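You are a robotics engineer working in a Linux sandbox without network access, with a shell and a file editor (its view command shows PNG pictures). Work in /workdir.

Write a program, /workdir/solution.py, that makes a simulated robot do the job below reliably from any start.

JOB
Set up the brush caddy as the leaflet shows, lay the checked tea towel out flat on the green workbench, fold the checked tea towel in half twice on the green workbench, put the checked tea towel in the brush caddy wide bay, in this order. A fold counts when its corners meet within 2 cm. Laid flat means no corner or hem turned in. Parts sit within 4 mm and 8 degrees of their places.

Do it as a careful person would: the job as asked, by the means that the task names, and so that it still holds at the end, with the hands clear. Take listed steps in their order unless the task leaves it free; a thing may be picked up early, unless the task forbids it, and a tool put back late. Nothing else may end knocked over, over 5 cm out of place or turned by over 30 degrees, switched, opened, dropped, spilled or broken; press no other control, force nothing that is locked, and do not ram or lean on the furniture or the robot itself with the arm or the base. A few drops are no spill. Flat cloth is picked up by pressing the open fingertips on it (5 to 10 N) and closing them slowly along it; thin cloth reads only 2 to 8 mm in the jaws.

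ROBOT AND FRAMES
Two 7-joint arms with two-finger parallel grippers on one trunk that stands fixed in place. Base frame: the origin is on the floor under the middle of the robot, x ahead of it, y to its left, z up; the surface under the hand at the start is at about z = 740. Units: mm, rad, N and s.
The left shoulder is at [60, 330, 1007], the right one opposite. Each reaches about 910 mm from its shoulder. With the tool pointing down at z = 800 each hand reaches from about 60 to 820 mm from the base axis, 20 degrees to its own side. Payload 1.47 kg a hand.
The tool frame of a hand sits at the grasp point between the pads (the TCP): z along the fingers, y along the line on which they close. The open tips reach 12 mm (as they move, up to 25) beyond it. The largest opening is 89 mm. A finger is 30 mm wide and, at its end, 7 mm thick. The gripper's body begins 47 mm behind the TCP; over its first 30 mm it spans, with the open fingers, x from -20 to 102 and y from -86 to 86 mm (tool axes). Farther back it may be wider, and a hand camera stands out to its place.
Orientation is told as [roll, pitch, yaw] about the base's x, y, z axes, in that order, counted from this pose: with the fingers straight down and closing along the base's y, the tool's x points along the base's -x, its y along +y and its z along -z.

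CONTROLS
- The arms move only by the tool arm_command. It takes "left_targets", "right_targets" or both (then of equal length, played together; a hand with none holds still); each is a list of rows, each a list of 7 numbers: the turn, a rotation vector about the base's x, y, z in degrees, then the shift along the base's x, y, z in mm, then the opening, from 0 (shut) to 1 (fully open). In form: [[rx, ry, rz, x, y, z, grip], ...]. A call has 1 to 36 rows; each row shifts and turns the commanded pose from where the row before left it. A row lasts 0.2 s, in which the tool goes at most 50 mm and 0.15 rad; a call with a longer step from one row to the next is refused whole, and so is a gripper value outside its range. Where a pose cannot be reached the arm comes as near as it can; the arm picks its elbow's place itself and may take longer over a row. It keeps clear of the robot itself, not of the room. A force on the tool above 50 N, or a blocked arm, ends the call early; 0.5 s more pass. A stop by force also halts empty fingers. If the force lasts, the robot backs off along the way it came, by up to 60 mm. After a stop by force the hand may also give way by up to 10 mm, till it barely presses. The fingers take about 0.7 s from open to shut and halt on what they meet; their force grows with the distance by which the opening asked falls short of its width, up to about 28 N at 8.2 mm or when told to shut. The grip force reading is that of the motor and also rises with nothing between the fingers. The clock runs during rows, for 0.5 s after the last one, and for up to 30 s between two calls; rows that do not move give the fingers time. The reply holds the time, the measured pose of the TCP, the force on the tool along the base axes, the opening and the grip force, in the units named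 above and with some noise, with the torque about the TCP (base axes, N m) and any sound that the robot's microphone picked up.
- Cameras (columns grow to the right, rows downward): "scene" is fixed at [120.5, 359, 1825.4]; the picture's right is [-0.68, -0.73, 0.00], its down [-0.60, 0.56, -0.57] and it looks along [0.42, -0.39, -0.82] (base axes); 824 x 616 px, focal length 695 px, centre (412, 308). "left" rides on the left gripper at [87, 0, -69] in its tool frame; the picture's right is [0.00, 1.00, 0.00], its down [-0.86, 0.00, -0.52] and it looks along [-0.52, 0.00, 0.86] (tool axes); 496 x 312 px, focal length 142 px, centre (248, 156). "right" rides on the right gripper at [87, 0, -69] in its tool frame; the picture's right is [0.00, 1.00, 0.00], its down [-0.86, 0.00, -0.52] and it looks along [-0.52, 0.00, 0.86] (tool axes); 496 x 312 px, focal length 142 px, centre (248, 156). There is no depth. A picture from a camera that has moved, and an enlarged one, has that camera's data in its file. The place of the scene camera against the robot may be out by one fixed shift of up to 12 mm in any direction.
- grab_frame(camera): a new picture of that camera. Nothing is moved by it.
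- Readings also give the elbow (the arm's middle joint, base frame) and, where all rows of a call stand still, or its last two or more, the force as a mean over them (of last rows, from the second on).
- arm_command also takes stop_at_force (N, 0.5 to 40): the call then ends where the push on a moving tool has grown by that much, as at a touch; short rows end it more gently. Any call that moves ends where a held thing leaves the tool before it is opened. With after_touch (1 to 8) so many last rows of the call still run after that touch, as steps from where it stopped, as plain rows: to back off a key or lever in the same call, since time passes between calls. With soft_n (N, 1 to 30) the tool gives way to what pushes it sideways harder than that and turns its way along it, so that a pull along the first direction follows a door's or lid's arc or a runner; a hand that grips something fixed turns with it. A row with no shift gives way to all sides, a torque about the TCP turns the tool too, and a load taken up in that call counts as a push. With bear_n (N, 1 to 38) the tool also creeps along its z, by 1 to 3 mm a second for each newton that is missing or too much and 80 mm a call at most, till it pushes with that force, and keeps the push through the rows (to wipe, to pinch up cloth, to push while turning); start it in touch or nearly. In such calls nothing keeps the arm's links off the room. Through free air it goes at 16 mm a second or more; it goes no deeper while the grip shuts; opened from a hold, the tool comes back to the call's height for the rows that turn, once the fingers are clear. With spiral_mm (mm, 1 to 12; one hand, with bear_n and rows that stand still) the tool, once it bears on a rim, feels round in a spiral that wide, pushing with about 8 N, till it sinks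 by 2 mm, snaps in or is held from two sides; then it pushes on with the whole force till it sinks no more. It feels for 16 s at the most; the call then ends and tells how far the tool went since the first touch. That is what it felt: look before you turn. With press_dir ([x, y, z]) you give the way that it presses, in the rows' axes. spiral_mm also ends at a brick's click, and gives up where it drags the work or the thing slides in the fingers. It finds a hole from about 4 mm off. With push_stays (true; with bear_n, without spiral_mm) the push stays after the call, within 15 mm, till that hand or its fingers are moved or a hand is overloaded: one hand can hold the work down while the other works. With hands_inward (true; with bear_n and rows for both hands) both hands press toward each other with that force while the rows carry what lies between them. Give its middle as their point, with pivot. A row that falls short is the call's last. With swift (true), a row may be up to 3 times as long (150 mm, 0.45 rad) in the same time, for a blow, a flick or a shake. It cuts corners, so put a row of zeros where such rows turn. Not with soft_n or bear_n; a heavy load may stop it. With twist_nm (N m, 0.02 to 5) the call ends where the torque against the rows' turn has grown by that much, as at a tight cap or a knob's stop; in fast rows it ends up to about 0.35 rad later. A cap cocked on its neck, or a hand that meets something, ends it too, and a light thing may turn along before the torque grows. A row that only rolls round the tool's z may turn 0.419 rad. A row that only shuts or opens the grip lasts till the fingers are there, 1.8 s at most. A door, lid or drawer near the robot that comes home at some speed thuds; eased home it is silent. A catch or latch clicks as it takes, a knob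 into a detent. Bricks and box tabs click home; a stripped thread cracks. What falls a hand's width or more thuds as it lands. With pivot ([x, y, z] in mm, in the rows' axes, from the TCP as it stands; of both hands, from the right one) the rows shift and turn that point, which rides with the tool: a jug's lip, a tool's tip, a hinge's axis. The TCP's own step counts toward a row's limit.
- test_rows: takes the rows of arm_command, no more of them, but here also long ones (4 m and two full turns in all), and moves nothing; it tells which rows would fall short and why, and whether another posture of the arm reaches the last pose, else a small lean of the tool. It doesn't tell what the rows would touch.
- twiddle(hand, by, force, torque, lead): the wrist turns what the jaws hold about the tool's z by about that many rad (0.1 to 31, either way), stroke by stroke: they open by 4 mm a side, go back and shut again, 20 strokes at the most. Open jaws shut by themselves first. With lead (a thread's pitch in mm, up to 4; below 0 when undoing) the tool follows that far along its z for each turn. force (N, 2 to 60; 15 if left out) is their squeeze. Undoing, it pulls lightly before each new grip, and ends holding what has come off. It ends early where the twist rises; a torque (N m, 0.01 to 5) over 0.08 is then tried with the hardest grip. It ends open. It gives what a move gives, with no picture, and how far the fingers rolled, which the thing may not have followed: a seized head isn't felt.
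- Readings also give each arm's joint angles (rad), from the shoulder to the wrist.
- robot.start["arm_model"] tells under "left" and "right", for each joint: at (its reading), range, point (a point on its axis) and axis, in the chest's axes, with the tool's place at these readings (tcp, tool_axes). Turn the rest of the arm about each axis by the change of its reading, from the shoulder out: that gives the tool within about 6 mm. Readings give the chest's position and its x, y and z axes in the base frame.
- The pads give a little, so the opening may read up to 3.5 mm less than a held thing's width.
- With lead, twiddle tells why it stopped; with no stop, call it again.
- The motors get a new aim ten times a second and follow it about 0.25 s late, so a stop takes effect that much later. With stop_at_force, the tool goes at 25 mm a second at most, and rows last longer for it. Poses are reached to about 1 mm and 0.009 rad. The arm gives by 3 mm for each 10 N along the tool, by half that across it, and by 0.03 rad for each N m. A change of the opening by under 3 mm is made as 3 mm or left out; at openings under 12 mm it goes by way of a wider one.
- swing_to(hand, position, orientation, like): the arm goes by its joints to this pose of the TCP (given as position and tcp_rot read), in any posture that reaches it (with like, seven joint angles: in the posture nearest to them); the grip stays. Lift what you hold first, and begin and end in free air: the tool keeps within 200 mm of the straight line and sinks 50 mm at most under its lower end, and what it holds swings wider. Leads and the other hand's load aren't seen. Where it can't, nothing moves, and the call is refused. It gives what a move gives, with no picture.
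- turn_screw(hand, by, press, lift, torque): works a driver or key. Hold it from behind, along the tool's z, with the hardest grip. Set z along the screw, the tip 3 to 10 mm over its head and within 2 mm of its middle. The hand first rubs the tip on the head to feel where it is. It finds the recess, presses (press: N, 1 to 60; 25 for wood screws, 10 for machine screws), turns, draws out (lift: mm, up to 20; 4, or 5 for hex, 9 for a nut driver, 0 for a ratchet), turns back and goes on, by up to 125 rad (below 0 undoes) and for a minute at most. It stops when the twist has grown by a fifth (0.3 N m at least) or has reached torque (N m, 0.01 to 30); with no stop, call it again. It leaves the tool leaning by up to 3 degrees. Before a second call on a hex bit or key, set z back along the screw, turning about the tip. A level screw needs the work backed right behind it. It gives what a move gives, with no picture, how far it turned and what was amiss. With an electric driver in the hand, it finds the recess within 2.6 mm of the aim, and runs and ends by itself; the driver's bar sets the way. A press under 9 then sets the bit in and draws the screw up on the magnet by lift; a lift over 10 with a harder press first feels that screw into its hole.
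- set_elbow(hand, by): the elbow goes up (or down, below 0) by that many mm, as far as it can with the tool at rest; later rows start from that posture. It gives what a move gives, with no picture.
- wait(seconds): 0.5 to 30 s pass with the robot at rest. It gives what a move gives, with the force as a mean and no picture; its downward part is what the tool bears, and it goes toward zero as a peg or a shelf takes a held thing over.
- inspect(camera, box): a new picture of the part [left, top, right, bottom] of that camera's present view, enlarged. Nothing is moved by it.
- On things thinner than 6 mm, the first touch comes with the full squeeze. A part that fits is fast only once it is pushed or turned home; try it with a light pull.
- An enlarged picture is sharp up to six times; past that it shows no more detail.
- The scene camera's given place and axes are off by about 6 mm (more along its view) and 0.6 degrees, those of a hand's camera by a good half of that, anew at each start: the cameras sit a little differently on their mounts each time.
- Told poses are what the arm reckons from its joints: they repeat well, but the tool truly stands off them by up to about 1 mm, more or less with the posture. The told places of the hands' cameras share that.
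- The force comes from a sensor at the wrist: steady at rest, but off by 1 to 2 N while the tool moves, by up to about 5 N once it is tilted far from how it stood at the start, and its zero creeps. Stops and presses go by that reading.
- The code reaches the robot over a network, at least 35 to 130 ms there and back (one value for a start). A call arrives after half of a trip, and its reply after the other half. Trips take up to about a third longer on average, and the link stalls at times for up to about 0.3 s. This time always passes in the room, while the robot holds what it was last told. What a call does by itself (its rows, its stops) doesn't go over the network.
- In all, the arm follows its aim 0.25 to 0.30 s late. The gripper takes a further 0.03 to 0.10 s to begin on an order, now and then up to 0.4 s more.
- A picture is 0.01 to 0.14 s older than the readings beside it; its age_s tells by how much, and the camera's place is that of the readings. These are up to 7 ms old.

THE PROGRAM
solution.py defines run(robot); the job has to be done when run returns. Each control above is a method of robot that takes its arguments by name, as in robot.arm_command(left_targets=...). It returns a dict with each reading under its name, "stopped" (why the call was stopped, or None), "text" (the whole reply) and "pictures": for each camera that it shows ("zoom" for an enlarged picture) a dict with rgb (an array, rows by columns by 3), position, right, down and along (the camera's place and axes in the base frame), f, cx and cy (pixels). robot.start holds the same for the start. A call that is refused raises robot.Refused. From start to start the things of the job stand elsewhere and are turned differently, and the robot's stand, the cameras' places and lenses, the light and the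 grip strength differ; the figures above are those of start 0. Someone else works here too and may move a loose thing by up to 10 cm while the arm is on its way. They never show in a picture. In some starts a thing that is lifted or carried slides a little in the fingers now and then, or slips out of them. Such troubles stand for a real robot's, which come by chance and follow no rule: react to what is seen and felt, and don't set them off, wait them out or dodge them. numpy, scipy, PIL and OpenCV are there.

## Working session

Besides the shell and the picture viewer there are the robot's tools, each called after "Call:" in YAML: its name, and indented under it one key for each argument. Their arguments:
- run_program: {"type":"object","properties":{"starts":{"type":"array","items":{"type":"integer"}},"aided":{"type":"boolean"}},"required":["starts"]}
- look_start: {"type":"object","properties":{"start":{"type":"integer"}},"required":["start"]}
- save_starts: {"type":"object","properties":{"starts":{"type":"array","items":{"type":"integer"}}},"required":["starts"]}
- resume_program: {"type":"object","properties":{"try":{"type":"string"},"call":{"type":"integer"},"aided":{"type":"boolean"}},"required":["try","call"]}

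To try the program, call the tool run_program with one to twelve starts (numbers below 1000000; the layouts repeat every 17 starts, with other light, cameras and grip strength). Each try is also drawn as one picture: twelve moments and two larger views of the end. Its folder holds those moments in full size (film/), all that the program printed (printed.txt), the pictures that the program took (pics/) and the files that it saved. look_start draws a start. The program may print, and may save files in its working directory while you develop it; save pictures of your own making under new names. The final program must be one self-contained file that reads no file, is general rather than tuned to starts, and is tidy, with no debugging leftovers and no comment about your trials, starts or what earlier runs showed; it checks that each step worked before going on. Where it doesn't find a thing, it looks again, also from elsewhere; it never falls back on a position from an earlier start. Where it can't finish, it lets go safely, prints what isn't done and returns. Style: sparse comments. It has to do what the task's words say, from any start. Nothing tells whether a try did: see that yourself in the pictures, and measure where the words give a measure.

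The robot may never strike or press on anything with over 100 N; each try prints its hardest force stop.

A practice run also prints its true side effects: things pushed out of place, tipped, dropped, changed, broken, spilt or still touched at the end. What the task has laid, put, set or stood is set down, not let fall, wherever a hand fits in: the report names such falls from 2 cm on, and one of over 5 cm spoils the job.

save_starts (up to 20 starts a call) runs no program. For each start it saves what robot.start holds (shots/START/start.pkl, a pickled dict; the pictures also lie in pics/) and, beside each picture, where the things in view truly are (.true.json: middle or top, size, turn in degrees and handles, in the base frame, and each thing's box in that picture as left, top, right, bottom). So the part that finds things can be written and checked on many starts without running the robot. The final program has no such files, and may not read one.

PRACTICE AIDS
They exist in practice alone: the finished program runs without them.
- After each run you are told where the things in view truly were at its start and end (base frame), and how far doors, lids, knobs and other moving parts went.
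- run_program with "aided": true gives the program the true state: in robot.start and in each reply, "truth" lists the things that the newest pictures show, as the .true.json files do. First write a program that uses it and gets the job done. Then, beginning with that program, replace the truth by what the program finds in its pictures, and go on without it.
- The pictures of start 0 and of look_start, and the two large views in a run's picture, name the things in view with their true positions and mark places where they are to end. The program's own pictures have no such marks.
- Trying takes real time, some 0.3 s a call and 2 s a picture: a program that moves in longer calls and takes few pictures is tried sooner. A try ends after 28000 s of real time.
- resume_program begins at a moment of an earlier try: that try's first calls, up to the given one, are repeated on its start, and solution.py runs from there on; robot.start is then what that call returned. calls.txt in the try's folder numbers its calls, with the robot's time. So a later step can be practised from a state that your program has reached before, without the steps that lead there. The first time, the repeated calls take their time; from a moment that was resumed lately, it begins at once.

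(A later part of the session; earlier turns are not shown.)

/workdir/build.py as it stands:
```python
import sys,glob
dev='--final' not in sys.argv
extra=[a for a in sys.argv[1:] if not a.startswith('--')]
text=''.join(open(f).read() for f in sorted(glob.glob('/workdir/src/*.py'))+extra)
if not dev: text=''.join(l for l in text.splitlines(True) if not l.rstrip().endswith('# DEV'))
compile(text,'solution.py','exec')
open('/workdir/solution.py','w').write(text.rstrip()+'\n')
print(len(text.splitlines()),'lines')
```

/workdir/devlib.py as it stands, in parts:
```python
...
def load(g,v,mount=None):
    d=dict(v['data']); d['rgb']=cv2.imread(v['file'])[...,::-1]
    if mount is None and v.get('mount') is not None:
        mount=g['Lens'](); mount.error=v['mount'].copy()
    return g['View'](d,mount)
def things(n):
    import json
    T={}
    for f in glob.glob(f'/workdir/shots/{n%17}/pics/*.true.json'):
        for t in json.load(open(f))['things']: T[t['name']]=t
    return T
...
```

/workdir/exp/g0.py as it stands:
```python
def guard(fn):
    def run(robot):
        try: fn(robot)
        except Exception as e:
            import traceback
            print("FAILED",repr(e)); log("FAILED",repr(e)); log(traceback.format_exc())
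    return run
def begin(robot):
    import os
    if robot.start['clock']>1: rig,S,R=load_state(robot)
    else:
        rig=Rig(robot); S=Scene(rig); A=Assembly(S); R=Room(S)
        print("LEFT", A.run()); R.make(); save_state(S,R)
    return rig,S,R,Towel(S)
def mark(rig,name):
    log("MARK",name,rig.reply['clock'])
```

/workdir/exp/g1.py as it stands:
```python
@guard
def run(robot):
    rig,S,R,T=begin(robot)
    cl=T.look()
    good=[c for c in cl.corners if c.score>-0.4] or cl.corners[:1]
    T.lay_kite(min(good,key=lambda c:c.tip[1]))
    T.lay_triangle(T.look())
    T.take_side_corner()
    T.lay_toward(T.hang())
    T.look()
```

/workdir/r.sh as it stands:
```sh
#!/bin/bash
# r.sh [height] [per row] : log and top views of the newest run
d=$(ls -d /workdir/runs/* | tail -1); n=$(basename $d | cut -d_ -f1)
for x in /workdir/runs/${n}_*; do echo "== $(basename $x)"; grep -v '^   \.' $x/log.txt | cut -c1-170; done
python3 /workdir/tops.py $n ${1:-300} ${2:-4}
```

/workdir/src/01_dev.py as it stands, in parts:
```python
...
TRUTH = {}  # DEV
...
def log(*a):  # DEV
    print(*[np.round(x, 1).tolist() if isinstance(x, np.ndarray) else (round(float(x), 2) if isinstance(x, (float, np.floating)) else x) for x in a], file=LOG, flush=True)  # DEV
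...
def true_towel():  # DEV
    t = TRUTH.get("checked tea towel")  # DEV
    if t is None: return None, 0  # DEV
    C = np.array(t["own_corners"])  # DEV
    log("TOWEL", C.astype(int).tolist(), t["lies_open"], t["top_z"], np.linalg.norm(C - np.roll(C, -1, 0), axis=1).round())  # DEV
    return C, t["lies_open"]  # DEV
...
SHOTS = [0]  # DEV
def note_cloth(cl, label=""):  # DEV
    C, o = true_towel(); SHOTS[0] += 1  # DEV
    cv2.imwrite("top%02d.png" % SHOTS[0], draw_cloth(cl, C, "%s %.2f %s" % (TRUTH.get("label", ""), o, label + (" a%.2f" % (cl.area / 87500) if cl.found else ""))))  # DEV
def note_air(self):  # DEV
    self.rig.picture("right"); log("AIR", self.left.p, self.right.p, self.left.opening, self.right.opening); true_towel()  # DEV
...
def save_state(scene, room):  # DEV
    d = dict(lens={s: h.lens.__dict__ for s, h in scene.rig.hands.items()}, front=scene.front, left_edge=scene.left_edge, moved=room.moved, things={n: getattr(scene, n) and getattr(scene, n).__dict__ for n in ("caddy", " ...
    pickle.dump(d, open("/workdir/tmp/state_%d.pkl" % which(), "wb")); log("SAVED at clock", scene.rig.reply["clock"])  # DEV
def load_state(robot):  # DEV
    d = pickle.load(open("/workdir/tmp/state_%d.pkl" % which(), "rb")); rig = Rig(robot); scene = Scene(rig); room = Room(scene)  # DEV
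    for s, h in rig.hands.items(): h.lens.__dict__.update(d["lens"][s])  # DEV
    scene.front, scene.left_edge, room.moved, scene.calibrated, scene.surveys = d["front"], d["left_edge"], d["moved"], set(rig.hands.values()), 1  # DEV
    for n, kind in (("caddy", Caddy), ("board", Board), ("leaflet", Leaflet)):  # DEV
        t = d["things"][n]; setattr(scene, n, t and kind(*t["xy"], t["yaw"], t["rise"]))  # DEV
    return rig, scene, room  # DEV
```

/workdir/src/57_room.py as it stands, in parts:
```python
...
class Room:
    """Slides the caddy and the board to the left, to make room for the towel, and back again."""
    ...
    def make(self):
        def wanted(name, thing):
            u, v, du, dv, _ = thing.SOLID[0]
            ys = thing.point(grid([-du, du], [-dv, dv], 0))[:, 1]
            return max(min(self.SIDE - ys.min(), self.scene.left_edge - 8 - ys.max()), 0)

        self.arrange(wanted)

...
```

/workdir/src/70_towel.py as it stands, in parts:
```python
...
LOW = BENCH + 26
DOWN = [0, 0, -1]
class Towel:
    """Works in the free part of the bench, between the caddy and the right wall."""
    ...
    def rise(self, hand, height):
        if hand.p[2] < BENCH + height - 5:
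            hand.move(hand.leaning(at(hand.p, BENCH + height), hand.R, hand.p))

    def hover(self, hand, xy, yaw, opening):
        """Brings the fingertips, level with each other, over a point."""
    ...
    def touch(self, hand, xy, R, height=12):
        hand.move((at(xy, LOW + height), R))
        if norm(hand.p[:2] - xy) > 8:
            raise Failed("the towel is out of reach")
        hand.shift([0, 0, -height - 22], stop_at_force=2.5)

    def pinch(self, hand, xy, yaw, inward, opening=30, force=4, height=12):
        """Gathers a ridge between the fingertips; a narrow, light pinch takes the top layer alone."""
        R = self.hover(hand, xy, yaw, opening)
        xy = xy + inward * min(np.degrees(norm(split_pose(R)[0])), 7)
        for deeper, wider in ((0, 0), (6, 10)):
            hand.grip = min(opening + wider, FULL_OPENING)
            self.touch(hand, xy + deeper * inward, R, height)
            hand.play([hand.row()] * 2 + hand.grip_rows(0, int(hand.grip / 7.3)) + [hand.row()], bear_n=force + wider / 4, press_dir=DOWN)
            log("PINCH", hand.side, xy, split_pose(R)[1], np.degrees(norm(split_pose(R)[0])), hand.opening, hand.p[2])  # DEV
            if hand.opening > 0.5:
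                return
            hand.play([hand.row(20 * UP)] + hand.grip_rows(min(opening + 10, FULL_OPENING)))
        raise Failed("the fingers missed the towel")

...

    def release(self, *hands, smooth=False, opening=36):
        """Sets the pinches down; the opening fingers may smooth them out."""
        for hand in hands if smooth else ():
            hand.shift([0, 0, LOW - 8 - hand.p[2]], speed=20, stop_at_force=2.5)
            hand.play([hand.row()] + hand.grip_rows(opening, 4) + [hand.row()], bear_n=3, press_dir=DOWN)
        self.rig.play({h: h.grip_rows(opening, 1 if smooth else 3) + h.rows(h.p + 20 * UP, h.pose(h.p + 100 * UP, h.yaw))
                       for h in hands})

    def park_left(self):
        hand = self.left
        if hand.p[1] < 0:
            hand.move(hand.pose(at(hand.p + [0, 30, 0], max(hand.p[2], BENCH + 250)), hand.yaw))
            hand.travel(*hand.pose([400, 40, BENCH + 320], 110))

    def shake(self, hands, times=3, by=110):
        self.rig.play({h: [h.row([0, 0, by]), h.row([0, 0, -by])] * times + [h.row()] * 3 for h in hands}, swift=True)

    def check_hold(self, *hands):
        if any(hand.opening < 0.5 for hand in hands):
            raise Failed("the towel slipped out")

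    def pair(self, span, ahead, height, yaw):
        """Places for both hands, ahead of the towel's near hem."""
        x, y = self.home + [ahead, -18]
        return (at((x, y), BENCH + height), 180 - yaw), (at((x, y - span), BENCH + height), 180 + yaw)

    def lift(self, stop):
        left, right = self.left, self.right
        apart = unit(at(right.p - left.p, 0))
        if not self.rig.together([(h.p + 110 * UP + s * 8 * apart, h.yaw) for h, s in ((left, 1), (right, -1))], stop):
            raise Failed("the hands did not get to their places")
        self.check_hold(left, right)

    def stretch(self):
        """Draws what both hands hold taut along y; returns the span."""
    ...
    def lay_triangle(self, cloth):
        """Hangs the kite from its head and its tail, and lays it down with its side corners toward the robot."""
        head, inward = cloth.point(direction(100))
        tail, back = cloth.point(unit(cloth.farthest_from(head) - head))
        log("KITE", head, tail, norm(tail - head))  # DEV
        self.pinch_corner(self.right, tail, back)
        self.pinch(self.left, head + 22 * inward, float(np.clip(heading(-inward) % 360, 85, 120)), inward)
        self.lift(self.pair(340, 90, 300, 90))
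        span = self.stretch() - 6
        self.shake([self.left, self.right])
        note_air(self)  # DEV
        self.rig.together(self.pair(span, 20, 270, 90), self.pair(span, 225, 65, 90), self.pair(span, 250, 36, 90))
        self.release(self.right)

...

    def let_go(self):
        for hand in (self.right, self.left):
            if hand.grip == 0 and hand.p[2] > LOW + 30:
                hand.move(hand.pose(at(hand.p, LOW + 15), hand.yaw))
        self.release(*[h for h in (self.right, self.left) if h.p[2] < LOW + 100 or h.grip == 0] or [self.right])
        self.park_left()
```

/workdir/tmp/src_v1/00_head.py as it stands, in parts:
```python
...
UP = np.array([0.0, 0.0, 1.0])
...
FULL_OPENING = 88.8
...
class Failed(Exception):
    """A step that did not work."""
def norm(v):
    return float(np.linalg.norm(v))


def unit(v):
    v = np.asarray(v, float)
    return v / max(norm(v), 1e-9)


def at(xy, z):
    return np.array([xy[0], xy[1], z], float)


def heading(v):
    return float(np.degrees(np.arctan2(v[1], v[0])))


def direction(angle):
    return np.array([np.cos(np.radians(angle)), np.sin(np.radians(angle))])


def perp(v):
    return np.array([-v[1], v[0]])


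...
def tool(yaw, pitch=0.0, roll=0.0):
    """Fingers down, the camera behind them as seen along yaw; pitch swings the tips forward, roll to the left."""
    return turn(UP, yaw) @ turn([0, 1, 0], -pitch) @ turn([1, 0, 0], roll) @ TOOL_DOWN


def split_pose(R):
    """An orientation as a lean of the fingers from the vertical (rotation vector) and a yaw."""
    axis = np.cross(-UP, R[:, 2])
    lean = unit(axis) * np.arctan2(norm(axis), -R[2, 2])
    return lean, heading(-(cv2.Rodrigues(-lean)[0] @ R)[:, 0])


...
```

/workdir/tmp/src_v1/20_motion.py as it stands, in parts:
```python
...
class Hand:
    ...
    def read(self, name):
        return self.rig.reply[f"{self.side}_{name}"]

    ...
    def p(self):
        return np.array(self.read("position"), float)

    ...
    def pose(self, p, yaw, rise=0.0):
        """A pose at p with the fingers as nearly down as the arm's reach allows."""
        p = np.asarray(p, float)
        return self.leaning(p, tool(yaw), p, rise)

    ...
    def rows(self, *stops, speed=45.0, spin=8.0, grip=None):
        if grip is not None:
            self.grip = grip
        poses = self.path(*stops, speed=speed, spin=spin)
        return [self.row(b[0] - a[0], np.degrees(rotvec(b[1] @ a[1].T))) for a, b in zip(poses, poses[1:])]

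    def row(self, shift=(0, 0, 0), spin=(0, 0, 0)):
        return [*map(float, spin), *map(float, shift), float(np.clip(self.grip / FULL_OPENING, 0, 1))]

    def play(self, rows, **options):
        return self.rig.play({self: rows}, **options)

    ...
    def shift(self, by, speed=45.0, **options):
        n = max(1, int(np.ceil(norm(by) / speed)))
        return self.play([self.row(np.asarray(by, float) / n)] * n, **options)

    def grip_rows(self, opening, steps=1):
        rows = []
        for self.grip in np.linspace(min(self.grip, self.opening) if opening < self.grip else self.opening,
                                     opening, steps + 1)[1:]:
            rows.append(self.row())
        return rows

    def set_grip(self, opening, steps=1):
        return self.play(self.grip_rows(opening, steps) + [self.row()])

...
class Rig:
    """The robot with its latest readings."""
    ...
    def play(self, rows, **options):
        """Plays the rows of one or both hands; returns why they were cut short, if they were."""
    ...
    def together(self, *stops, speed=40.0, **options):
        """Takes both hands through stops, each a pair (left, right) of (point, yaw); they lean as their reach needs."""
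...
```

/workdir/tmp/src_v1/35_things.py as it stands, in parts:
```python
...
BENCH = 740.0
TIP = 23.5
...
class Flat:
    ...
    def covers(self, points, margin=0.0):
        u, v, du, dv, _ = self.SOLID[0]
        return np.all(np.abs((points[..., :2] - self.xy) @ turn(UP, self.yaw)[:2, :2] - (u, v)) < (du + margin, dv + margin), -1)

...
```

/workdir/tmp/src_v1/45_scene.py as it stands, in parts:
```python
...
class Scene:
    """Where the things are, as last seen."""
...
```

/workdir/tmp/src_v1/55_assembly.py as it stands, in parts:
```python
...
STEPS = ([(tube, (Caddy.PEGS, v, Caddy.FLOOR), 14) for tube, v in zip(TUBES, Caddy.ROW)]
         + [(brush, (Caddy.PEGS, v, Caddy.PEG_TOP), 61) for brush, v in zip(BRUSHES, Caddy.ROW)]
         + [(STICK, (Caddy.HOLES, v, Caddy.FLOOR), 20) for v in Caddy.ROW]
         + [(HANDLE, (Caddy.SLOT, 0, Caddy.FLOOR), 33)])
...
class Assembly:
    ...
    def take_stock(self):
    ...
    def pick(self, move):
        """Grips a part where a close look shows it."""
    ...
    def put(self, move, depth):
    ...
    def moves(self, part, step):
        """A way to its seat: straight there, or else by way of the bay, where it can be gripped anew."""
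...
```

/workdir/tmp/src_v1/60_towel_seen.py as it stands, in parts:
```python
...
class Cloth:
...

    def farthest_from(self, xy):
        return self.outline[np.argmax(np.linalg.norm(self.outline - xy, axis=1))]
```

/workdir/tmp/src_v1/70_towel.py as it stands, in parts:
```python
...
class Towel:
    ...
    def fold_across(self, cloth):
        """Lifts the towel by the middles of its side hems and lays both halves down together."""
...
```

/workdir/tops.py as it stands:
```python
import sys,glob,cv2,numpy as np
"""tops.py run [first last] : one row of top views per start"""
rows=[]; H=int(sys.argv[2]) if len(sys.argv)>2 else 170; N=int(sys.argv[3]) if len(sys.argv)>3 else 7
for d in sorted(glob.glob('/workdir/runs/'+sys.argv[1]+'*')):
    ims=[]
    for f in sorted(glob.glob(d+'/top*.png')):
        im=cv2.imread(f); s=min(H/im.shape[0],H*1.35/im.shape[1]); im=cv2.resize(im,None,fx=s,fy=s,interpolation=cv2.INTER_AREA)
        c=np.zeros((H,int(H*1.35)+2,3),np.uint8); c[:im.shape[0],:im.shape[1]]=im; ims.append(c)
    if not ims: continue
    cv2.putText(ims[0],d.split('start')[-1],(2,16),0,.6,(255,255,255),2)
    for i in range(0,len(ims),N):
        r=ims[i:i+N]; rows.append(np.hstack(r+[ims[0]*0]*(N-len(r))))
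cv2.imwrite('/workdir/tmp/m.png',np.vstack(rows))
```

```bash
cd /workdir; ./r.sh 330 4
```

```text
== 046_start9
SITE [295.0, -245.0] 658.7
TOWEL [[427, -380, 741], [399, -489, 741], [426, -610, 741], [469, -442, 744]] 0.21 797.0 [113.0, 124.0, 173.0, 75.0]
PINCH right [439.7, -587.7] -116.86 0.0 2.9 767.0
TOWEL [[395, -643, 743], [521, -511, 741], [352, -247, 741], [410, -469, 742]] 0.45 776.0 [182.0, 313.0, 229.0, 175.0]
KITE [353.7, -243.4] [398.0, -639.0] 398.04
PINCH right [396.8, -617.0] -86.95 0.0 2.4 766.2
PINCH left [359.1, -264.7] 104.05 0.0 1.9 766.4
FAILED Failed('the towel slipped out')
Traceback (most recent call last):
  File "solution.py", line 1952, in run
    try: fn(robot)
         ~~^^^^^^^
  File "solution.py", line 1972, in run
    T.lay_triangle(T.look())
    ~~~~~~~~~~~~~~^^^^^^^^^^
  File "solution.py", line 1900, in lay_triangle
    span = self.stretch() - 6
           ~~~~~~~~~~~~^^
  File "solution.py", line 1875, in stretch
    raise Failed("the towel slipped out")
<run_path>.Failed: the towel slipped out
```

View /workdir/tmp/m.png

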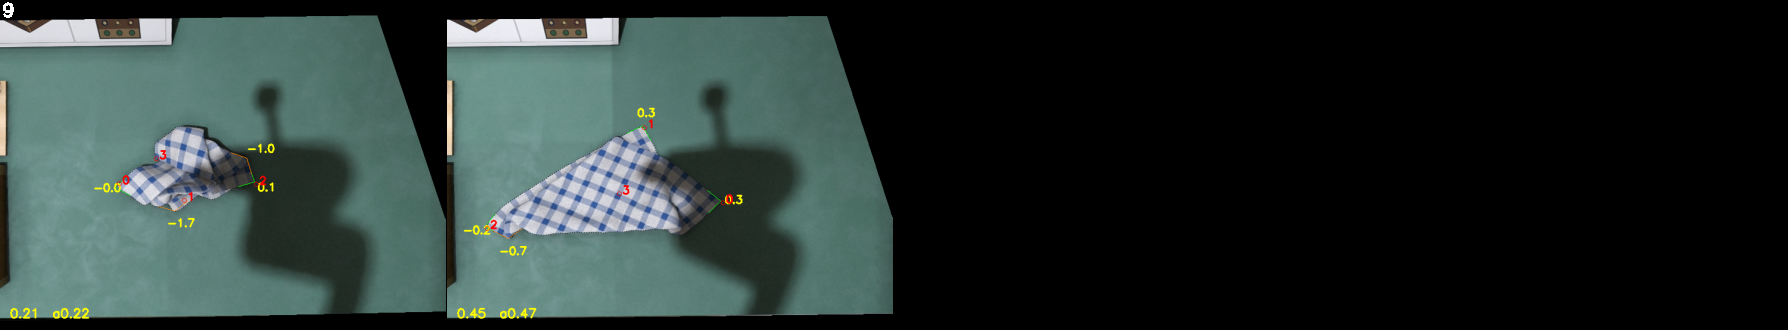

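```bash
cd /workdir; python3 - <<'E'
import re
s=open('src/70_towel.py').read()
s=s.replace("""        self.lift(self.pair(340, 90, 300, 90))
        span = self.stretch() - 6
        self.shake([self.left, self.right])
""","""        span = 365
        self.lift(self.pair(span, 90, 300, 90))
        self.rig.play({hand: hand.rows(hand.pose(hand.p, 90, 125)) for hand in (self.left, self.right)})
        self.shake([self.left, self.right])
""")
open('src/70_towel.py','w').write(s)
E
python3 build.py exp/g0.py exp/g1.py
```

```text
1976 lines
```

Call:
resume_program:
  try: "045_start9"
  call: 285
  aided: true

```text
start 9: the program ran to its end; ended at 530 s after 49 calls; force stops 0; side effects: tea towel is still touched; picture: runs/047_start9/film.png
truly, at the start (base frame, mm): brush caddy middle [355.0, -79.0, 760.0], turned -90.0 degrees; caddy handle middle [583.0, -126.0, 791.0], turned -91.0 degrees; red tube middle [497.0, 2.0, 783.0], turned -91.0 degrees; red stencil brush middle [550.0, -49.0, 811.0], turned -91.0 degrees; paste stick middle [544.0, -93.0, 787.0], turned -36.0 degrees; yellow tube middle [659.0, 51.0, 754.0], turned 97.0 degrees; yellow stencil brush middle [552.0, 51.0, 811.0], turned -91.0 degrees; paste stick middle [516.0, -152.0, 787.0], turned -177.0 degrees; blue tube middle [498.0, 52.0, 783.0], turned -91.0 degrees; blue stencil brush middle [551.0, 1.0, 811.0], turned -91.0 degrees; paste stick middle [513.0, -305.0, 781.0], turned 42.0 degrees; checked tea towel middle [446.0, -494.0, 761.0], its own corners [[427.0, -380.0, 741.0], [399.0, -489.0, 741.0], [426.0, -610.0, 741.0], [469.0, -442.0, 744.0]], 21% lying open; green workbench top [598.0, -348.0, 740.0], turned -90.0 degrees; brush caddy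 wide bay top [354.0, -24.0, 748.0], turned -90.0 degrees; brush board middle [536.0, -74.0, 758.0], turned -91.0 degrees; small yellow t-shirt middle [469.0, 387.0, 772.0], its own corners (two of the hem, then the upper outer ends) [[378.0, 357.0, 746.0], [465.0, 349.0, 742.0], [543.0, 316.0, 743.0], [437.0, 482.0, 741.0]], the middle of its top edge [558.0, 433.0, 747.0], 23% lying open
truly, at the end (base frame, mm): brush caddy middle [355.0, -35.0, 760.0], turned -89.0 degrees; caddy handle middle [355.0, -80.0, 793.0], turned -179.0 degrees; red tube middle [417.0, -109.0, 785.0], turned 44.0 degrees; red stencil brush middle [415.0, -109.0, 827.0], turned -75.0 degrees; paste stick middle [297.0, -159.0, 789.0], turned -110.0 degrees; yellow tube middle [356.0, -110.0, 785.0], turned 36.0 degrees; yellow stencil brush middle [354.0, -108.0, 827.0], turned -121.0 degrees; paste stick middle [416.0, -158.0, 789.0], turned 109.0 degrees; blue tube middle [296.0, -111.0, 785.0], turned 179.0 degrees; blue stencil brush middle [295.0, -111.0, 827.0], turned -105.0 degrees; paste stick middle [358.0, -158.0, 789.0], turned -32.0 degrees; checked tea towel middle [425.0, -291.0, 908.0], its own corners [[359.0, -272.0, 741.0], [420.0, -260.0, 772.0], [397.0, -227.0, 1003.0], [448.0, -251.0, 912.0]], 11% lying open; green workbench top [598.0, -348.0, 740.0], turned -90.0 degrees; brush caddy wide bay top [354.0, 20.0, 748.0], turned -89.0 degrees; caddy leaflet middle [752.0, -259.0, 873.0], turned -89.0 degrees; brush board middle [538.0, -43.0, 758.0], turned -90.0 degrees
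FAILED Failed('the towel slipped out')
```

```bash
cd /workdir; ./r.sh 330 4
```

```text
== 047_start9
SITE [295.0, -245.0] 658.7
TOWEL [[427, -380, 741], [399, -489, 741], [426, -610, 741], [469, -442, 744]] 0.21 797.0 [113.0, 124.0, 173.0, 75.0]
PINCH right [439.9, -587.6] -117.58 0.0 1.7 767.0
TOWEL [[419, -607, 742], [364, -551, 741], [448, -311, 741], [387, -458, 741]] 0.43 790.0 [78.0, 254.0, 159.0, 152.0]
KITE [386.1, -270.5] [420.8, -604.1] 335.37
PINCH right [423.3, -582.2] -96.42 0.0 2.4 766.6
PINCH left [391.4, -291.9] 103.8 0.0 2.4 766.4
AIR [382.5, -265.5, 1039.8] [386.0, -624.3, 1039.0] 2.4 2.4
TOWEL [[386, -611, 1028], [384, -488, 833], [394, -243, 950], [402, -420, 911]] 0.11 1038.0 [231.0, 272.0, 181.0, 225.0]
TOWEL [[566, -633, 756], [339, -456, 743], [527, -206, 741], [423, -380, 741]] 0.57 772.0 [288.0, 313.0, 203.0, 291.0]
PINCH right [361.0, -452.6] -173.71 0.0 1.2 766.3
FAILED Failed('the towel slipped out')
Traceback (most recent call last):
  File "solution.py", line 1953, in run
    try: fn(robot)
         ~~^^^^^^^
  File "solution.py", line 1975, in run
    T.lay_toward(T.hang())
                 ~~~~~~^^
  File "solution.py", line 1920, in hang
    self.lift(self.pair(225, 120, 345, yaw))
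    ~~~~~~~~~^^^^^^^^^^^^^^^^^^^^^^^^^^^^^^^
  File "solution.py", line 1867, in lift
    self.check_hold(left, right)
    ~~~~~~~~~~~~~~~^^^^^^^^^^^^^
  File "solution.py", line 1855, in check_hold
    raise Failed("the towel slipped out")
<run_path>.Failed: the towel slipped out
```

View /workdir/tmp/m.png

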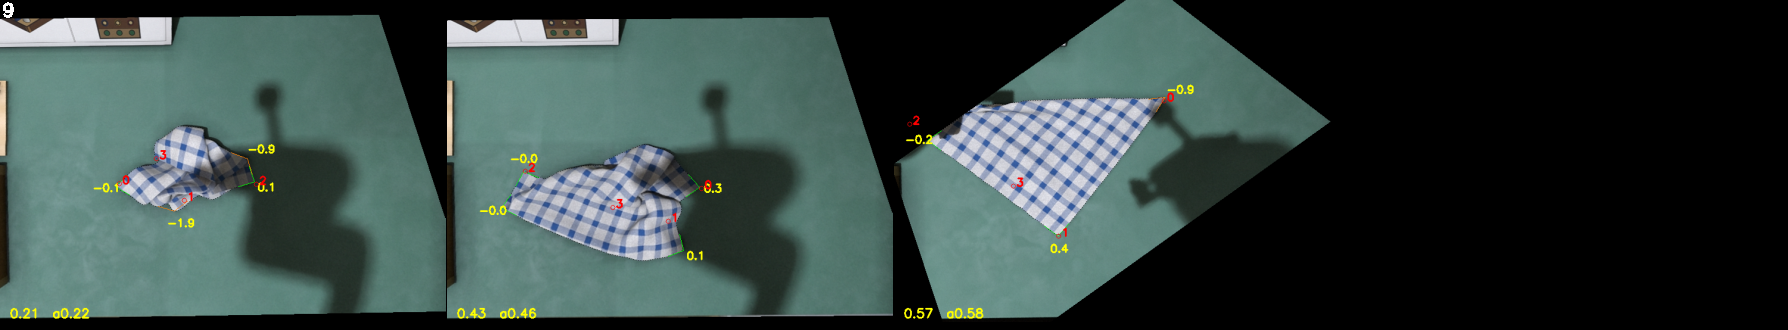

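```bash
cd /workdir; cut -c1-210 runs/047_start9/log.txt | sed -e 's/stops so far[^|]*//' | sed -n 3,75p
```

```text
TOWEL [[427, -380, 741], [399, -489, 741], [426, -610, 741], [469, -442, 744]] 0.21 797.0 [113.0, 124.0, 173.0, 75.0]
   . 432.4 rt6 r 10 [439.6, -588.0, 866.7] y-118 l0 j3 -1.0 F [0.4, 0.8, 0.7] g 29.5 0.1  
   . 433.4 rt6 r 0 [439.9, -587.3, 866.6] y-118 l0 j3 -1.0 F [0.3, 0.4, 0.5] g 29.5 0.0 {'elbow': [0.349, 0.169, -0.96, 2.231, 0.182, 0.819, -1.815]} right hand out of reach, approached as far as the arm can: r
   . 435.4 rt8 r 0 [440.0, -587.7, 866.0] y-118 l0 j3 0.2 F [0.8, 0.5, 0.1] g 29.5 0.1 {'swing': [-0.764, 0.103, 0.171, 2.231, -0.026, 0.81, -1.663]} 
   . 436.4 rt9 r 2 [440.4, -587.0, 800.8] y-117 l0 j3 0.2 F [0.7, 0.0, 0.9] g 29.5 0.0  
   . 438.7 rt13 r 2 [440.0, -587.7, 768.5] y-117 l0 j3 0.1 F [0.3, 0.2, 2.2] g 29.5 0.2 {'stop_at_force': 2.5} stopped in row 2 (right hand): the force on the tool changed by as much as was asked; the commanded
   . 446.7 rt34 r 7 [439.9, -587.6, 767.0] y-117 l0 j3 0.1 F [0.2, 0.5, 3.4] g 1.7 18.1 {'bear_n': 4.0, 'press_dir': [0, 0, -1]} 
PINCH right [439.9, -587.6] -117.58 0.0 1.7 767.0
   . 451.8 rt50 r 22 [426.9, -594.3, 1177.8] y105 l6 j3 0.2 F [0.8, 0.9, 0.3] g 1.7 17.9  
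   . 455.3 rt58 r 9 [426.9, -594.5, 1178.2] y105 l6 j3 0.3 F [0.5, 0.6, -0.2] g 1.7 18.1 {'swift': True} 
   . 459.5 rt73 r 18 [370.9, -270.0, 770.1] y105 l0 j3 0.8 F [0.5, 0.4, 0.7] g 1.7 18.1  
   . 460.6 rt75 r 1 [371.2, -270.4, 766.7] y105 l0 j3 0.8 F [0.6, 0.6, 2.0] g 1.7 17.3 {'stop_at_force': 2.5} stopped in row 1 (right hand): the force on the tool changed by as much as was asked; the commanded 
   . 463.2 rt81 r 6 [371.0, -270.4, 765.9] y105 l0 j3 0.8 F [0.0, 0.1, 2.3] g 35.5 0.0 {'bear_n': 3, 'press_dir': [0, 0, -1]} 
   . 464.6 rt84 r 4 [370.2, -269.7, 865.2] y105 l0 j3 0.7 F [0.8, 0.4, 0.5] g 35.5 0.0  
   . 465.4 rt85 r 1 [370.6, -269.9, 890.2] y105 l0 j3 0.6 F [0.9, 0.5, 0.7] g 35.5 0.0  
   . 468.4 rt88 r 12 [375.1, -466.2, 1102.7] y-180 l13 j3 -0.1 F [-0.1, 1.0, 0.0] g 88.3 0.0  
TOWEL [[419, -607, 742], [364, -551, 741], [448, -311, 741], [387, -458, 741]] 0.43 790.0 [78.0, 254.0, 159.0, 152.0]
KITE [386.1, -270.5] [420.8, -604.1] 335.37
   . 472.1 rt92 r 13 [423.5, -582.1, 865.5] y-96 l0 j3 -0.5 F [0.6, 0.3, 0.6] g 30.5 0.0  
   . 473.6 rt93 r 0 [423.0, -582.1, 866.5] y-96 l0 j3 0.1 F [0.7, 0.6, 0.4] g 30.5 0.1 {'swing': [-0.707, 0.049, 0.099, 2.295, -0.007, 0.796, -2.058]} 
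   . 474.6 rt94 r 2 [423.5, -582.4, 777.3] y-96 l0 j3 0.2 F [0.8, 0.1, 1.2] g 30.5 0.0  
   . 476.0 rt96 r 1 [424.0, -582.5, 766.9] y-96 l0 j3 0.2 F [0.8, 0.5, 1.3] g 30.5 0.1 {'stop_at_force': 2.5} stopped in row 1 (right hand): the force on the tool changed by as much as was asked; the commanded 
   . 479.4 rt104 r 7 [424.1, -582.9, 766.6] y-96 l0 j3 0.2 F [1.3, 0.4, 3.2] g 2.4 27.4 {'bear_n': 4.0, 'press_dir': [0, 0, -1]} 
PINCH right [423.3, -582.2] -96.42 0.0 2.4 766.6
   . 483.6 rt115 l 18 [393.1, -292.3, 867.0] y104 l0 j3 0.3 F [0.8, 0.2, 1.9] g 30.0 0.1  
   . 484.8 rt118 l 2 [390.5, -292.3, 777.9] y104 l0 j3 0.3 F [0.0, 0.3, 1.2] g 30.0 0.0  
   . 486.2 rt122 l 1 [390.5, -292.7, 766.7] y104 l0 j3 0.3 F [0.2, 0.4, 2.1] g 30.0 0.4 {'stop_at_force': 2.5} stopped in row 1 (left hand): the force on the tool changed by as much as was asked; the commanded 
   . 489.0 rt130 l 7 [390.6, -292.9, 766.4] y104 l0 j3 0.3 F [-0.2, 1.1, 4.4] g 2.4 20.8 {'bear_n': 4.0, 'press_dir': [0, 0, -1]} 
PINCH left [391.4, -291.9] 103.8 0.0 2.4 766.4
   . 491.6 rt138 l 9 [384.8, -262.2, 1039.3] y90 l6 j3 0.4 F [0.4, -0.8, 1.3] g 2.4 21.0  
   . 491.6 rt138 r 9 [384.4, -628.6, 1039.6] y-90 l0 j3 0.1 F [0.4, 1.6, 0.5] g 2.4 27.6  
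   . 496.9 rt156 l 23 [382.5, -265.8, 1040.1] y90 l19 j3 0.4 F [0.8, -8.9, 0.7] g 2.4 21.1  
   . 496.9 rt156 r 23 [386.1, -624.0, 1038.6] y91 l0 j3 0.3 F [-0.3, 9.5, 0.7] g 2.4 27.7  
   . 500.0 rt168 l 9 [382.5, -265.5, 1039.8] y90 l19 j3 0.4 F [0.9, -8.4, 0.9] g 2.4 21.6 {'swift': True} 
   . 500.0 rt168 r 9 [386.0, -624.3, 1039.0] y91 l0 j3 0.2 F [0.1, 9.6, 0.7] g 2.4 28.0 {'swift': True} 
AIR [382.5, -265.5, 1039.8] [386.0, -624.3, 1039.0] 2.4 2.4
TOWEL [[386, -611, 1028], [384, -488, 833], [394, -243, 950], [402, -420, 911]] 0.11 1038.0 [231.0, 272.0, 181.0, 225.0]
   . 508.4 rt196 l 33 [547.4, -259.1, 774.7] y90 l11 j3 0.3 F [0.4, -0.2, 1.4] g 2.4 21.7  
   . 508.4 rt196 r 33 [543.7, -632.4, 775.2] y-91 l0 j3 0.1 F [0.6, 1.3, 0.3] g 2.4 27.8  
   . 511.0 rt204 r 6 [544.1, -633.1, 875.8] y-90 l0 j3 0.1 F [0.3, 0.3, 1.1] g 36.5 0.1  
   . 511.8 rt205 r 1 [543.7, -632.7, 889.2] y-90 l0 j3 0.1 F [0.3, 0.6, -0.1] g 36.5 0.0  
   . 514.3 rt211 r 9 [400.5, -549.0, 983.4] y-145 l13 j3 0.0 F [-0.3, 0.3, 0.7] g 88.8 0.1  
TOWEL [[566, -633, 756], [339, -456, 743], [527, -206, 741], [423, -380, 741]] 0.57 772.0 [288.0, 313.0, 203.0, 291.0]
   . 516.9 rt218 r 6 [360.8, -452.8, 865.6] y-174 l0 j3 0.3 F [0.3, 0.2, 0.4] g 30.5 0.0  
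   . 517.9 rt221 r 2 [361.9, -453.2, 777.9] y-174 l0 j3 0.3 F [0.2, 0.0, -0.2] g 30.5 0.1  
   . 519.3 rt224 r 1 [362.3, -453.2, 766.9] y-174 l0 j3 0.3 F [0.4, 0.5, 1.7] g 30.5 0.1 {'stop_at_force': 2.5} stopped in row 1 (right hand): the force on the tool changed by as much as was asked; the commande
   . 526.7 rt241 r 7 [361.8, -452.5, 766.3] y-174 l0 j3 0.3 F [0.4, 0.7, 4.1] g 1.2 0.5 {'bear_n': 4.0, 'press_dir': [0, 0, -1]} 
PINCH right [361.0, -452.6] -173.71 0.0 1.2 766.3
   . 530.4 rt251 l 11 [414.6, -263.7, 1086.0] y115 l12 j3 0.3 F [0.1, 0.8, 0.8] g 2.4 20.9  
   . 530.4 rt251 r 11 [414.7, -488.5, 1084.2] y-115 l0 j3 0.1 F [0.6, 0.1, 0.2] g 0.0 22.7  
FAILED Failed('the towel slipped out')
Traceback (most recent call last):
  File "solution.py", line 1953, in run
    try: fn(robot)
         ~~^^^^^^^
  File "solution.py", line 1975, in run
    T.lay_toward(T.hang())
                 ~~~~~~^^
  File "solution.py", line 1920, in hang
    self.lift(self.pair(225, 120, 345, yaw))
    ~~~~~~~~~^^^^^^^^^^^^^^^^^^^^^^^^^^^^^^^
  File "solution.py", line 1867, in lift
    self.check_hold(left, right)
    ~~~~~~~~~~~~~~~^^^^^^^^^^^^^
  File "solution.py", line 1855, in check_hold
    raise Failed("the towel slipped out")
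<run_path>.Failed: the towel slipped out
```

View /workdir/runs/047_start9/film.png

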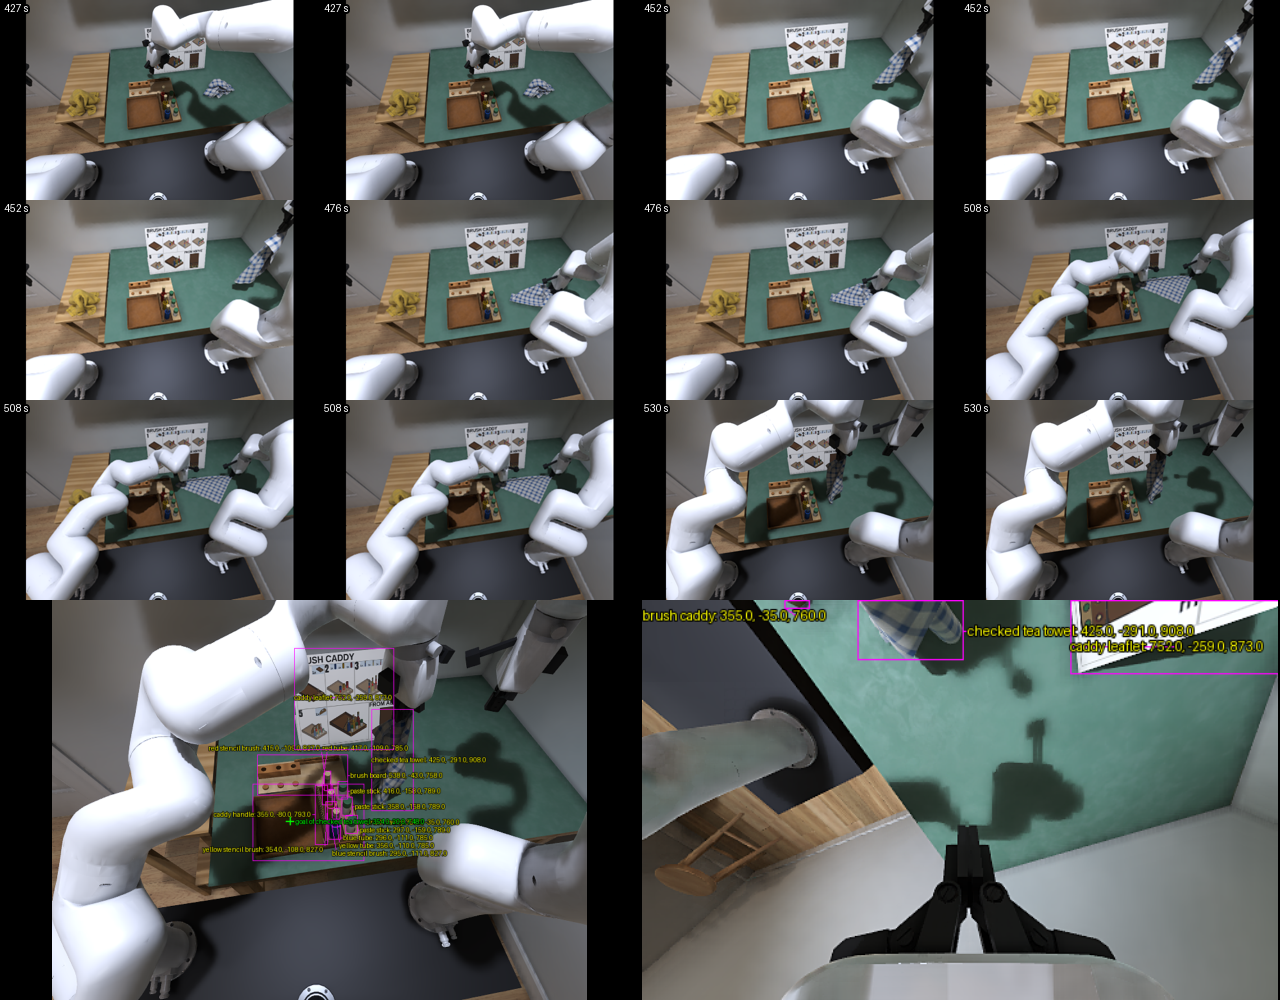

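```bash
cd /workdir; python3 - <<'E'
s=open('src/70_towel.py').read()
a=s.index("    def pinch(self"); b=s.index("    def release(")
s=s[:a]+'''    def pinch(self, hand, xy, yaw, inward, opening=36, force=5, height=12):
        """Gathers a ridge between the fingertips; a narrow, light pinch takes the top layer alone."""
        R = self.hover(hand, xy, yaw, opening)
        xy = xy + inward * min(np.degrees(norm(split_pose(R)[0])), 7)
        for n in range(3):
            hand.grip = min(opening + 10 * n, FULL_OPENING)
            self.touch(hand, xy + 4 * n * inward, R, height)
            hand.play([hand.row()] * 2 + hand.grip_rows(0, int(hand.grip / 7.2)) + [hand.row()], bear_n=force + 1.5 * n, press_dir=DOWN)
            log("PINCH", hand.side, xy, split_pose(R)[1], np.degrees(norm(split_pose(R)[0])), hand.opening, hand.read("grip_force"), hand.p[2])  # DEV
            hand.shift(12 * UP)
            if hand.opening > 1.4:
                return
            hand.set_grip(min(opening + 10 * n + 10, FULL_OPENING))
        raise Failed("the fingers missed the towel")

    def pinch_corner(self, hand, tip, inward, height=12):
        self.pinch(hand, tip + 24 * inward, heading(-inward), inward, height=height)

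'''+s[b:]
s=s.replace("hand.rows(hand.pose(hand.p, 90, 125))","hand.rows(hand.pose(hand.p, hand.yaw, 125))").replace("head + 22 * inward","head + 24 * inward")
a=s.index("    def let_go(")
s=s[:a]+'''    def fold_across(self, corners):
        """Lifts the towel by the middles of its side hems and lays both halves down together."""
        left, right = (corners[0] + corners[1]) / 2, (corners[2] + corners[3]) / 2
        across = unit(right - left)
        self.pinch(self.right, right - 17 * across, heading(across), -across, 42, 6)
        self.pinch(self.left, left + 17 * across, heading(-across), across, 42, 6)
        self.lift(self.pair(norm(right - left) - 60, 190, 205, 90))
        span = self.stretch()
        note_air(self)  # DEV
        if TRUTH.get("shake"): self.shake([self.left, self.right], 3, 60); note_air(self)  # DEV
        self.rig.together(self.pair(span, 215, 185, 90), self.pair(span, 65, 45, 90), self.pair(span, 45, 30, 90), speed=30)
        self.release(self.right, self.left)
        self.park_left()

    def fold_along(self, cloth):
        """Lifts the strip by its middle and lays both halves down together."""
        hand = self.right
        centre, along, _, _ = cloth.box()
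        self.pinch(hand, centre - 10 * along, heading(perp(along)), np.zeros(2), FULL_OPENING, 10, 20)
        end, R = self.home + [130, -195], tool(180)
        hand.move(at(hand.p, BENCH + 225), (at(end - [0, 250], BENCH + 225), R), speed=25)
        self.check_hold(hand)
        note_air(self)  # DEV
        hand.move(*[at(end - [0, back], BENCH + TIP + height) for back, height in ((250, 190), (230, 145), (120, 100), (30, 40), (0, 12))],
                  (at(end, BENCH + 8) - TIP * tool(180, 0, -15)[:, 2], tool(180, 0, -15)), speed=20)
        hand.set_grip(24, 3)
        hand.move(hand.p - 25 * hand.R[:, 2], hand.p + 100 * UP, speed=25)

    def let_go(self):
        holding = [hand for hand in (self.right, self.left) if hand.grip == 0 and hand.opening > 0.5]
        for hand in (self.right, self.left):
            if hand not in holding:
                hand.set_grip(36)
                self.rise(hand, 150)
        if holding == [self.right]:
            self.park_left()
        if len(holding) == 2:
            self.rig.together(*[[(at(hand.p, z), hand.yaw) for hand in (self.left, self.right)] for z in (LOW + 15,)])
        elif holding:
            hand = holding[0]
            hand.move(hand.pose(at(self.home + [70, -90], max(hand.p[2], LOW + 60)), hand.yaw), hand.pose(at(self.home + [70, -90], LOW + 25), hand.yaw))
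        if holding:
            self.release(*holding)
        self.park_left()


'''
open('src/70_towel.py','w').write(s)

s=open('src/60_towel_seen.py').read()
s=s.replace('''    def farthest_from(self, xy):''','''    def box(self):
        """The middle, the long direction (to the left), the length and the width of the rectangle round it."""
        centre, size, angle = cv2.minAreaRect(np.float32(self.outline))
        along = direction(angle + 90 * (size[1] > size[0]))
        return np.array(centre), along * np.sign(along[1]), max(size), min(size)

    def farthest_from(self, xy):''')
open('src/60_towel_seen.py','w').write(s)

s=open('src/01_dev.py').read()
s=s.replace('''    C, o = true_towel(); SHOTS[0] += 1  # DEV
''','''    C, o = true_towel(); SHOTS[0] += 1  # DEV
    cv2.imwrite("plan%02d.png" % SHOTS[0], np.uint8(cl.plan.rgb[..., ::-1])); json.dump(dict(origin=cl.plan.origin.tolist(), truth=TRUTH.get("checked tea towel"), label=TRUTH.get("label", "")), open("plan%02d.json" % SHOTS[0], "w"))  # DEV
''')
open('src/01_dev.py','w').write(s)
E
cat > exp/g0.py <<'E'
def guard(fn):
    def run(robot):
        try: fn(robot)
        except Exception as e:
            import traceback
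            print("FAILED",repr(e)); log("FAILED",repr(e)); log(traceback.format_exc())
    return run
def quick(A):
    """clears only what lies in the towel's way"""
    S=A.scene; A.take_stock()
    steps=list(STEPS)
    for part in sorted(S.loose,key=lambda p:p.centre[1]):
        if part.centre[1]<-200 and not S.board.covers(part.centre) and part.name in ('paste stick',) :
            step=next(s for s in steps if s[0].name==part.name); steps.remove(step)
            try:
                _,move,depth=A.moves(part,step); A.pick(move); A.put(move,depth); A.done.append(step); S.loose.remove(part)
            except Exception as e: log("quick",repr(e))
def begin(robot,full=False):
    if robot.start['clock']>1: rig,S,R=load_state(robot)
    else:
        rig=Rig(robot); S=Scene(rig); A=Assembly(S); R=Room(S)
        if full: print("LEFT", A.run())
        else:
            quick(A); R.HOLDS=dict(R.HOLDS); 
            if True: R.push_board=True
        R.make(); save_state(S,R)
    return rig,S,R,Towel(S)
def mark(rig,name):
    log("MARK",name,rig.reply['clock']); TRUTH['label']=name
E
grep -n "board" shots/0/pics/000_scene.true.json | head -3; python3 - <<'E'
import devlib,numpy as np
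for n in range(17):
    T=devlib.things(n)
    import json,glob
    L={}
    for f in glob.glob(f'/workdir/shots/{n}/pics/*.true.json'):
        for t in json.load(open(f))['things']:
            if any(w in t['name'] for w in ('tube','stick','stencil')): L[tuple(t['centre'])]=t['name']
    b=T.get('brush board',{'centre':[0,0]})['centre']
    print(n,b[:2],[(v,k) for k,v in L.items() if abs(k[1]-b[1])>150 or abs(k[0]-b[0])>63])
E
```

```text
1:{"time_s": 0.0, "things": [{"name": "brush caddy", "centre": [373.0, -60.0, 760.0], "size": [310.0, 200.0, 40.0], "yaw": -93.0, "tilt": 0, "foot_top_z": [740.0, 780.0], "box": [398, 343, 608, 551]}, {"name": "caddy handle", "centre": [628.0, -101.0, 791.0], "size": [190.0, 6.0, 90.0], "yaw": -89.0, "tilt": 0, "foot_top_z": [746.0, 836.0], "box": [371, 287, 448, 363]}, {"name": "red tube", "centre": [538.0, 24.0, 783.0], "size": [30.0, 29.0, 75.0], "yaw": -89.0, "tilt": 0, "foot_top_z": [746.0, 821.0], "box": [381, 378, 400, 415]}, {"name": "red stencil brush", "centre": [593.0, -25.0, 811.0], "size": [18.0, 18.0, 130.0], "yaw": -89.0, "tilt": 0, "foot_top_z": [746.0, 876.0], "box": [384, 325, 396, 365]}, {"name": "paste stick", "centre": [549.0, -78.0, 787.0], "size": [25.0, 25.0, 82.0], "yaw": -89.0, "tilt": 0, "foot_top_z": [746.0, 828.0], "box": [423, 336, 439, 373]}, {"name": "yellow tube", "centre": [539.0, -26.0, 783.0], "size": [30.0, 29.0, 75.0], "yaw": -89.0, "tilt": 0, "foot_top_z": [746.0, 821.0], "box": [404, 360, 422, 397]}, {"name": "yellow stencil brush", "centre": [591.0, 75.0, 811.0], "size": [18.0, 18.0, 130.0], "yaw": -89.0, "tilt": 0, "foot_top_z": [746.0, 876.0]}, {"name": "paste stick", "centre": [573.0, -131.0, 787.0], "size": [25.0, 25.0, 82.0], "yaw": -131.0, "tilt": 0, "foot_top_z": [746.0, 828.0], "box":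 [435, 310, 451, 347]}, {"name": "blue tube", "centre": [695.0, 72.0, 754.0], "size": [30.0, 29.0, 75.0], "yaw": -91.0, "tilt": 90, "foot_top_z": [736.0, 773.0]}, {"name": "blue stencil brush", "centre": [592.0, 25.0, 811.0], "size": [18.0, 18.0, 130.0], "yaw": -89.0, "tilt": 0, "foot_top_z": [746.0, 876.0], "box": [361, 344, 374, 383]}, {"name": "paste stick", "centre": [555.0, -242.0, 752.0], "size": [25.0, 25.0, 82.0], "yaw": -175.0, "tilt": 90, "foot_top_z": [738.0, 767.0], "box": [473, 292, 511, 329]}, {"name": "checked tea towel", "centre": [547.0, -355.0, 762.0], "corners": [[506.0, -242.0, 741.0], [536.0, -460.0, 741.0], [577.0, -448.0, 743.0], [596.0, -291.0, 749.0]], "top_z": 803.0, "own_corners": [[506.0, -242.0, 741.0], [490.0, -346.0, 741.0], [536.0, -460.0, 741.0], [560.0, -295.0, 748.0]], "lies_open": 0.2, "box": [494, 247, 575, 330]}, {"name": "green workbench", "top": [648.0, -298.0, 740.0], "size": [1190.0, 790.0], "yaw": -90.0}, {"name": "brush caddy wide bay", "top": [376.0, -5.0, 748.0], "size": [188.0, 188.0], "yaw": -93.0}, {"name": "brush board", "centre": [579.0, -50.0, 758.0], "size": [300.0, 125.0, 36.0], "yaw": -89.0, "tilt": 0, "foot_top_z": [740.0, 776.0], "box": [353, 302, 490, 425]}, {"name": "small yellow t-shirt", "centre": [519.0, 437.0, 772.0], "corners": [[437.0, 374.0, 742.0], [588.0, 356.0, 744.0], [606.0, 490.0, 742.0], [479.0, 542.0, 749.0]], "top_z": 856.0, "own_corners": [[428.0, 407.0, 746.0], [515.0, 399.0, 742.0], [593.0, 366.0, 743.0], [487.0, 532.0, 741.0]], "lies_open": 0.23, "neck": [608.0, 483.0, 747.0], "box": [128, 518, 253, 616]}]}
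0 [579.0, -50.0] [('blue tube', (695.0, 72.0, 754.0)), ('paste stick', (555.0, -242.0, 752.0))]
1 [533.0, -108.0] [('blue tube', (627.0, 70.0, 754.0)), ('paste stick', (527.0, -301.0, 752.0))]
2 [533.0, -76.0] [('blue tube', (647.0, 35.0, 754.0)), ('paste stick', (473.0, -315.0, 781.0))]
3 [533.0, -86.0] [('paste stick', (597.0, 36.0, 787.0)), ('paste stick', (473.0, -302.0, 781.0))]
4 [592.0, 3.0] [('paste stick', (546.0, -270.0, 781.0))]
5 [582.0, -222.0] [('red tube', (646.0, -4.0, 754.0)), ('paste stick', (576.0, -416.0, 781.0))]
6 [544.0, -133.0] [('paste stick', (496.0, -329.0, 781.0))]
7 [583.0, -41.0] [('paste stick', (543.0, -276.0, 781.0))]
8 [583.0, -58.0] [('blue tube', (703.0, 74.0, 754.0)), ('paste stick', (567.0, -261.0, 781.0))]
9 [536.0, -74.0] [('yellow tube', (659.0, 51.0, 754.0)), ('paste stick', (513.0, -305.0, 781.0))]
10 [533.0, -158.0] [('yellow tube', (652.0, -35.0, 754.0)), ('paste stick', (517.0, -416.0, 781.0))]
11 [586.0, -51.0] [('paste stick', (687.0, 77.0, 752.0)), ('paste stick', (574.0, -300.0, 781.0))]
12 [525.0, -22.0] [('blue tube', (514.0, 183.0, 754.0)), ('paste stick', (450.0, -208.0, 781.0))]
13 [633.0, -108.0] [('paste stick', (603.0, -383.0, 781.0))]
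14 [642.0, -146.0] [('paste stick', (610.0, -337.0, 752.0))]
15 [0, 0] [('red tube', (493.0, -83.0, 783.0)), ('red stencil brush', (547.0, -133.0, 811.0)), ('paste stick', (503.0, -186.0, 787.0)), ('yellow tube', (493.0, -133.0, 783.0)), ('yellow stencil brush', (547.0, -33.0, 811.0)), ('paste stick', (526.0, -267.0, 787.0)), ('blue tube', (493.0, -33.0, 783.0)), ('blue stencil brush', (547.0, -83.0, 811.0)), ('paste stick', (491.0, -461.0, 781.0))]
16 [534.0, -90.0] [('red tube', (652.0, 26.0, 754.0)), ('paste stick', (514.0, -299.0, 781.0))]
```

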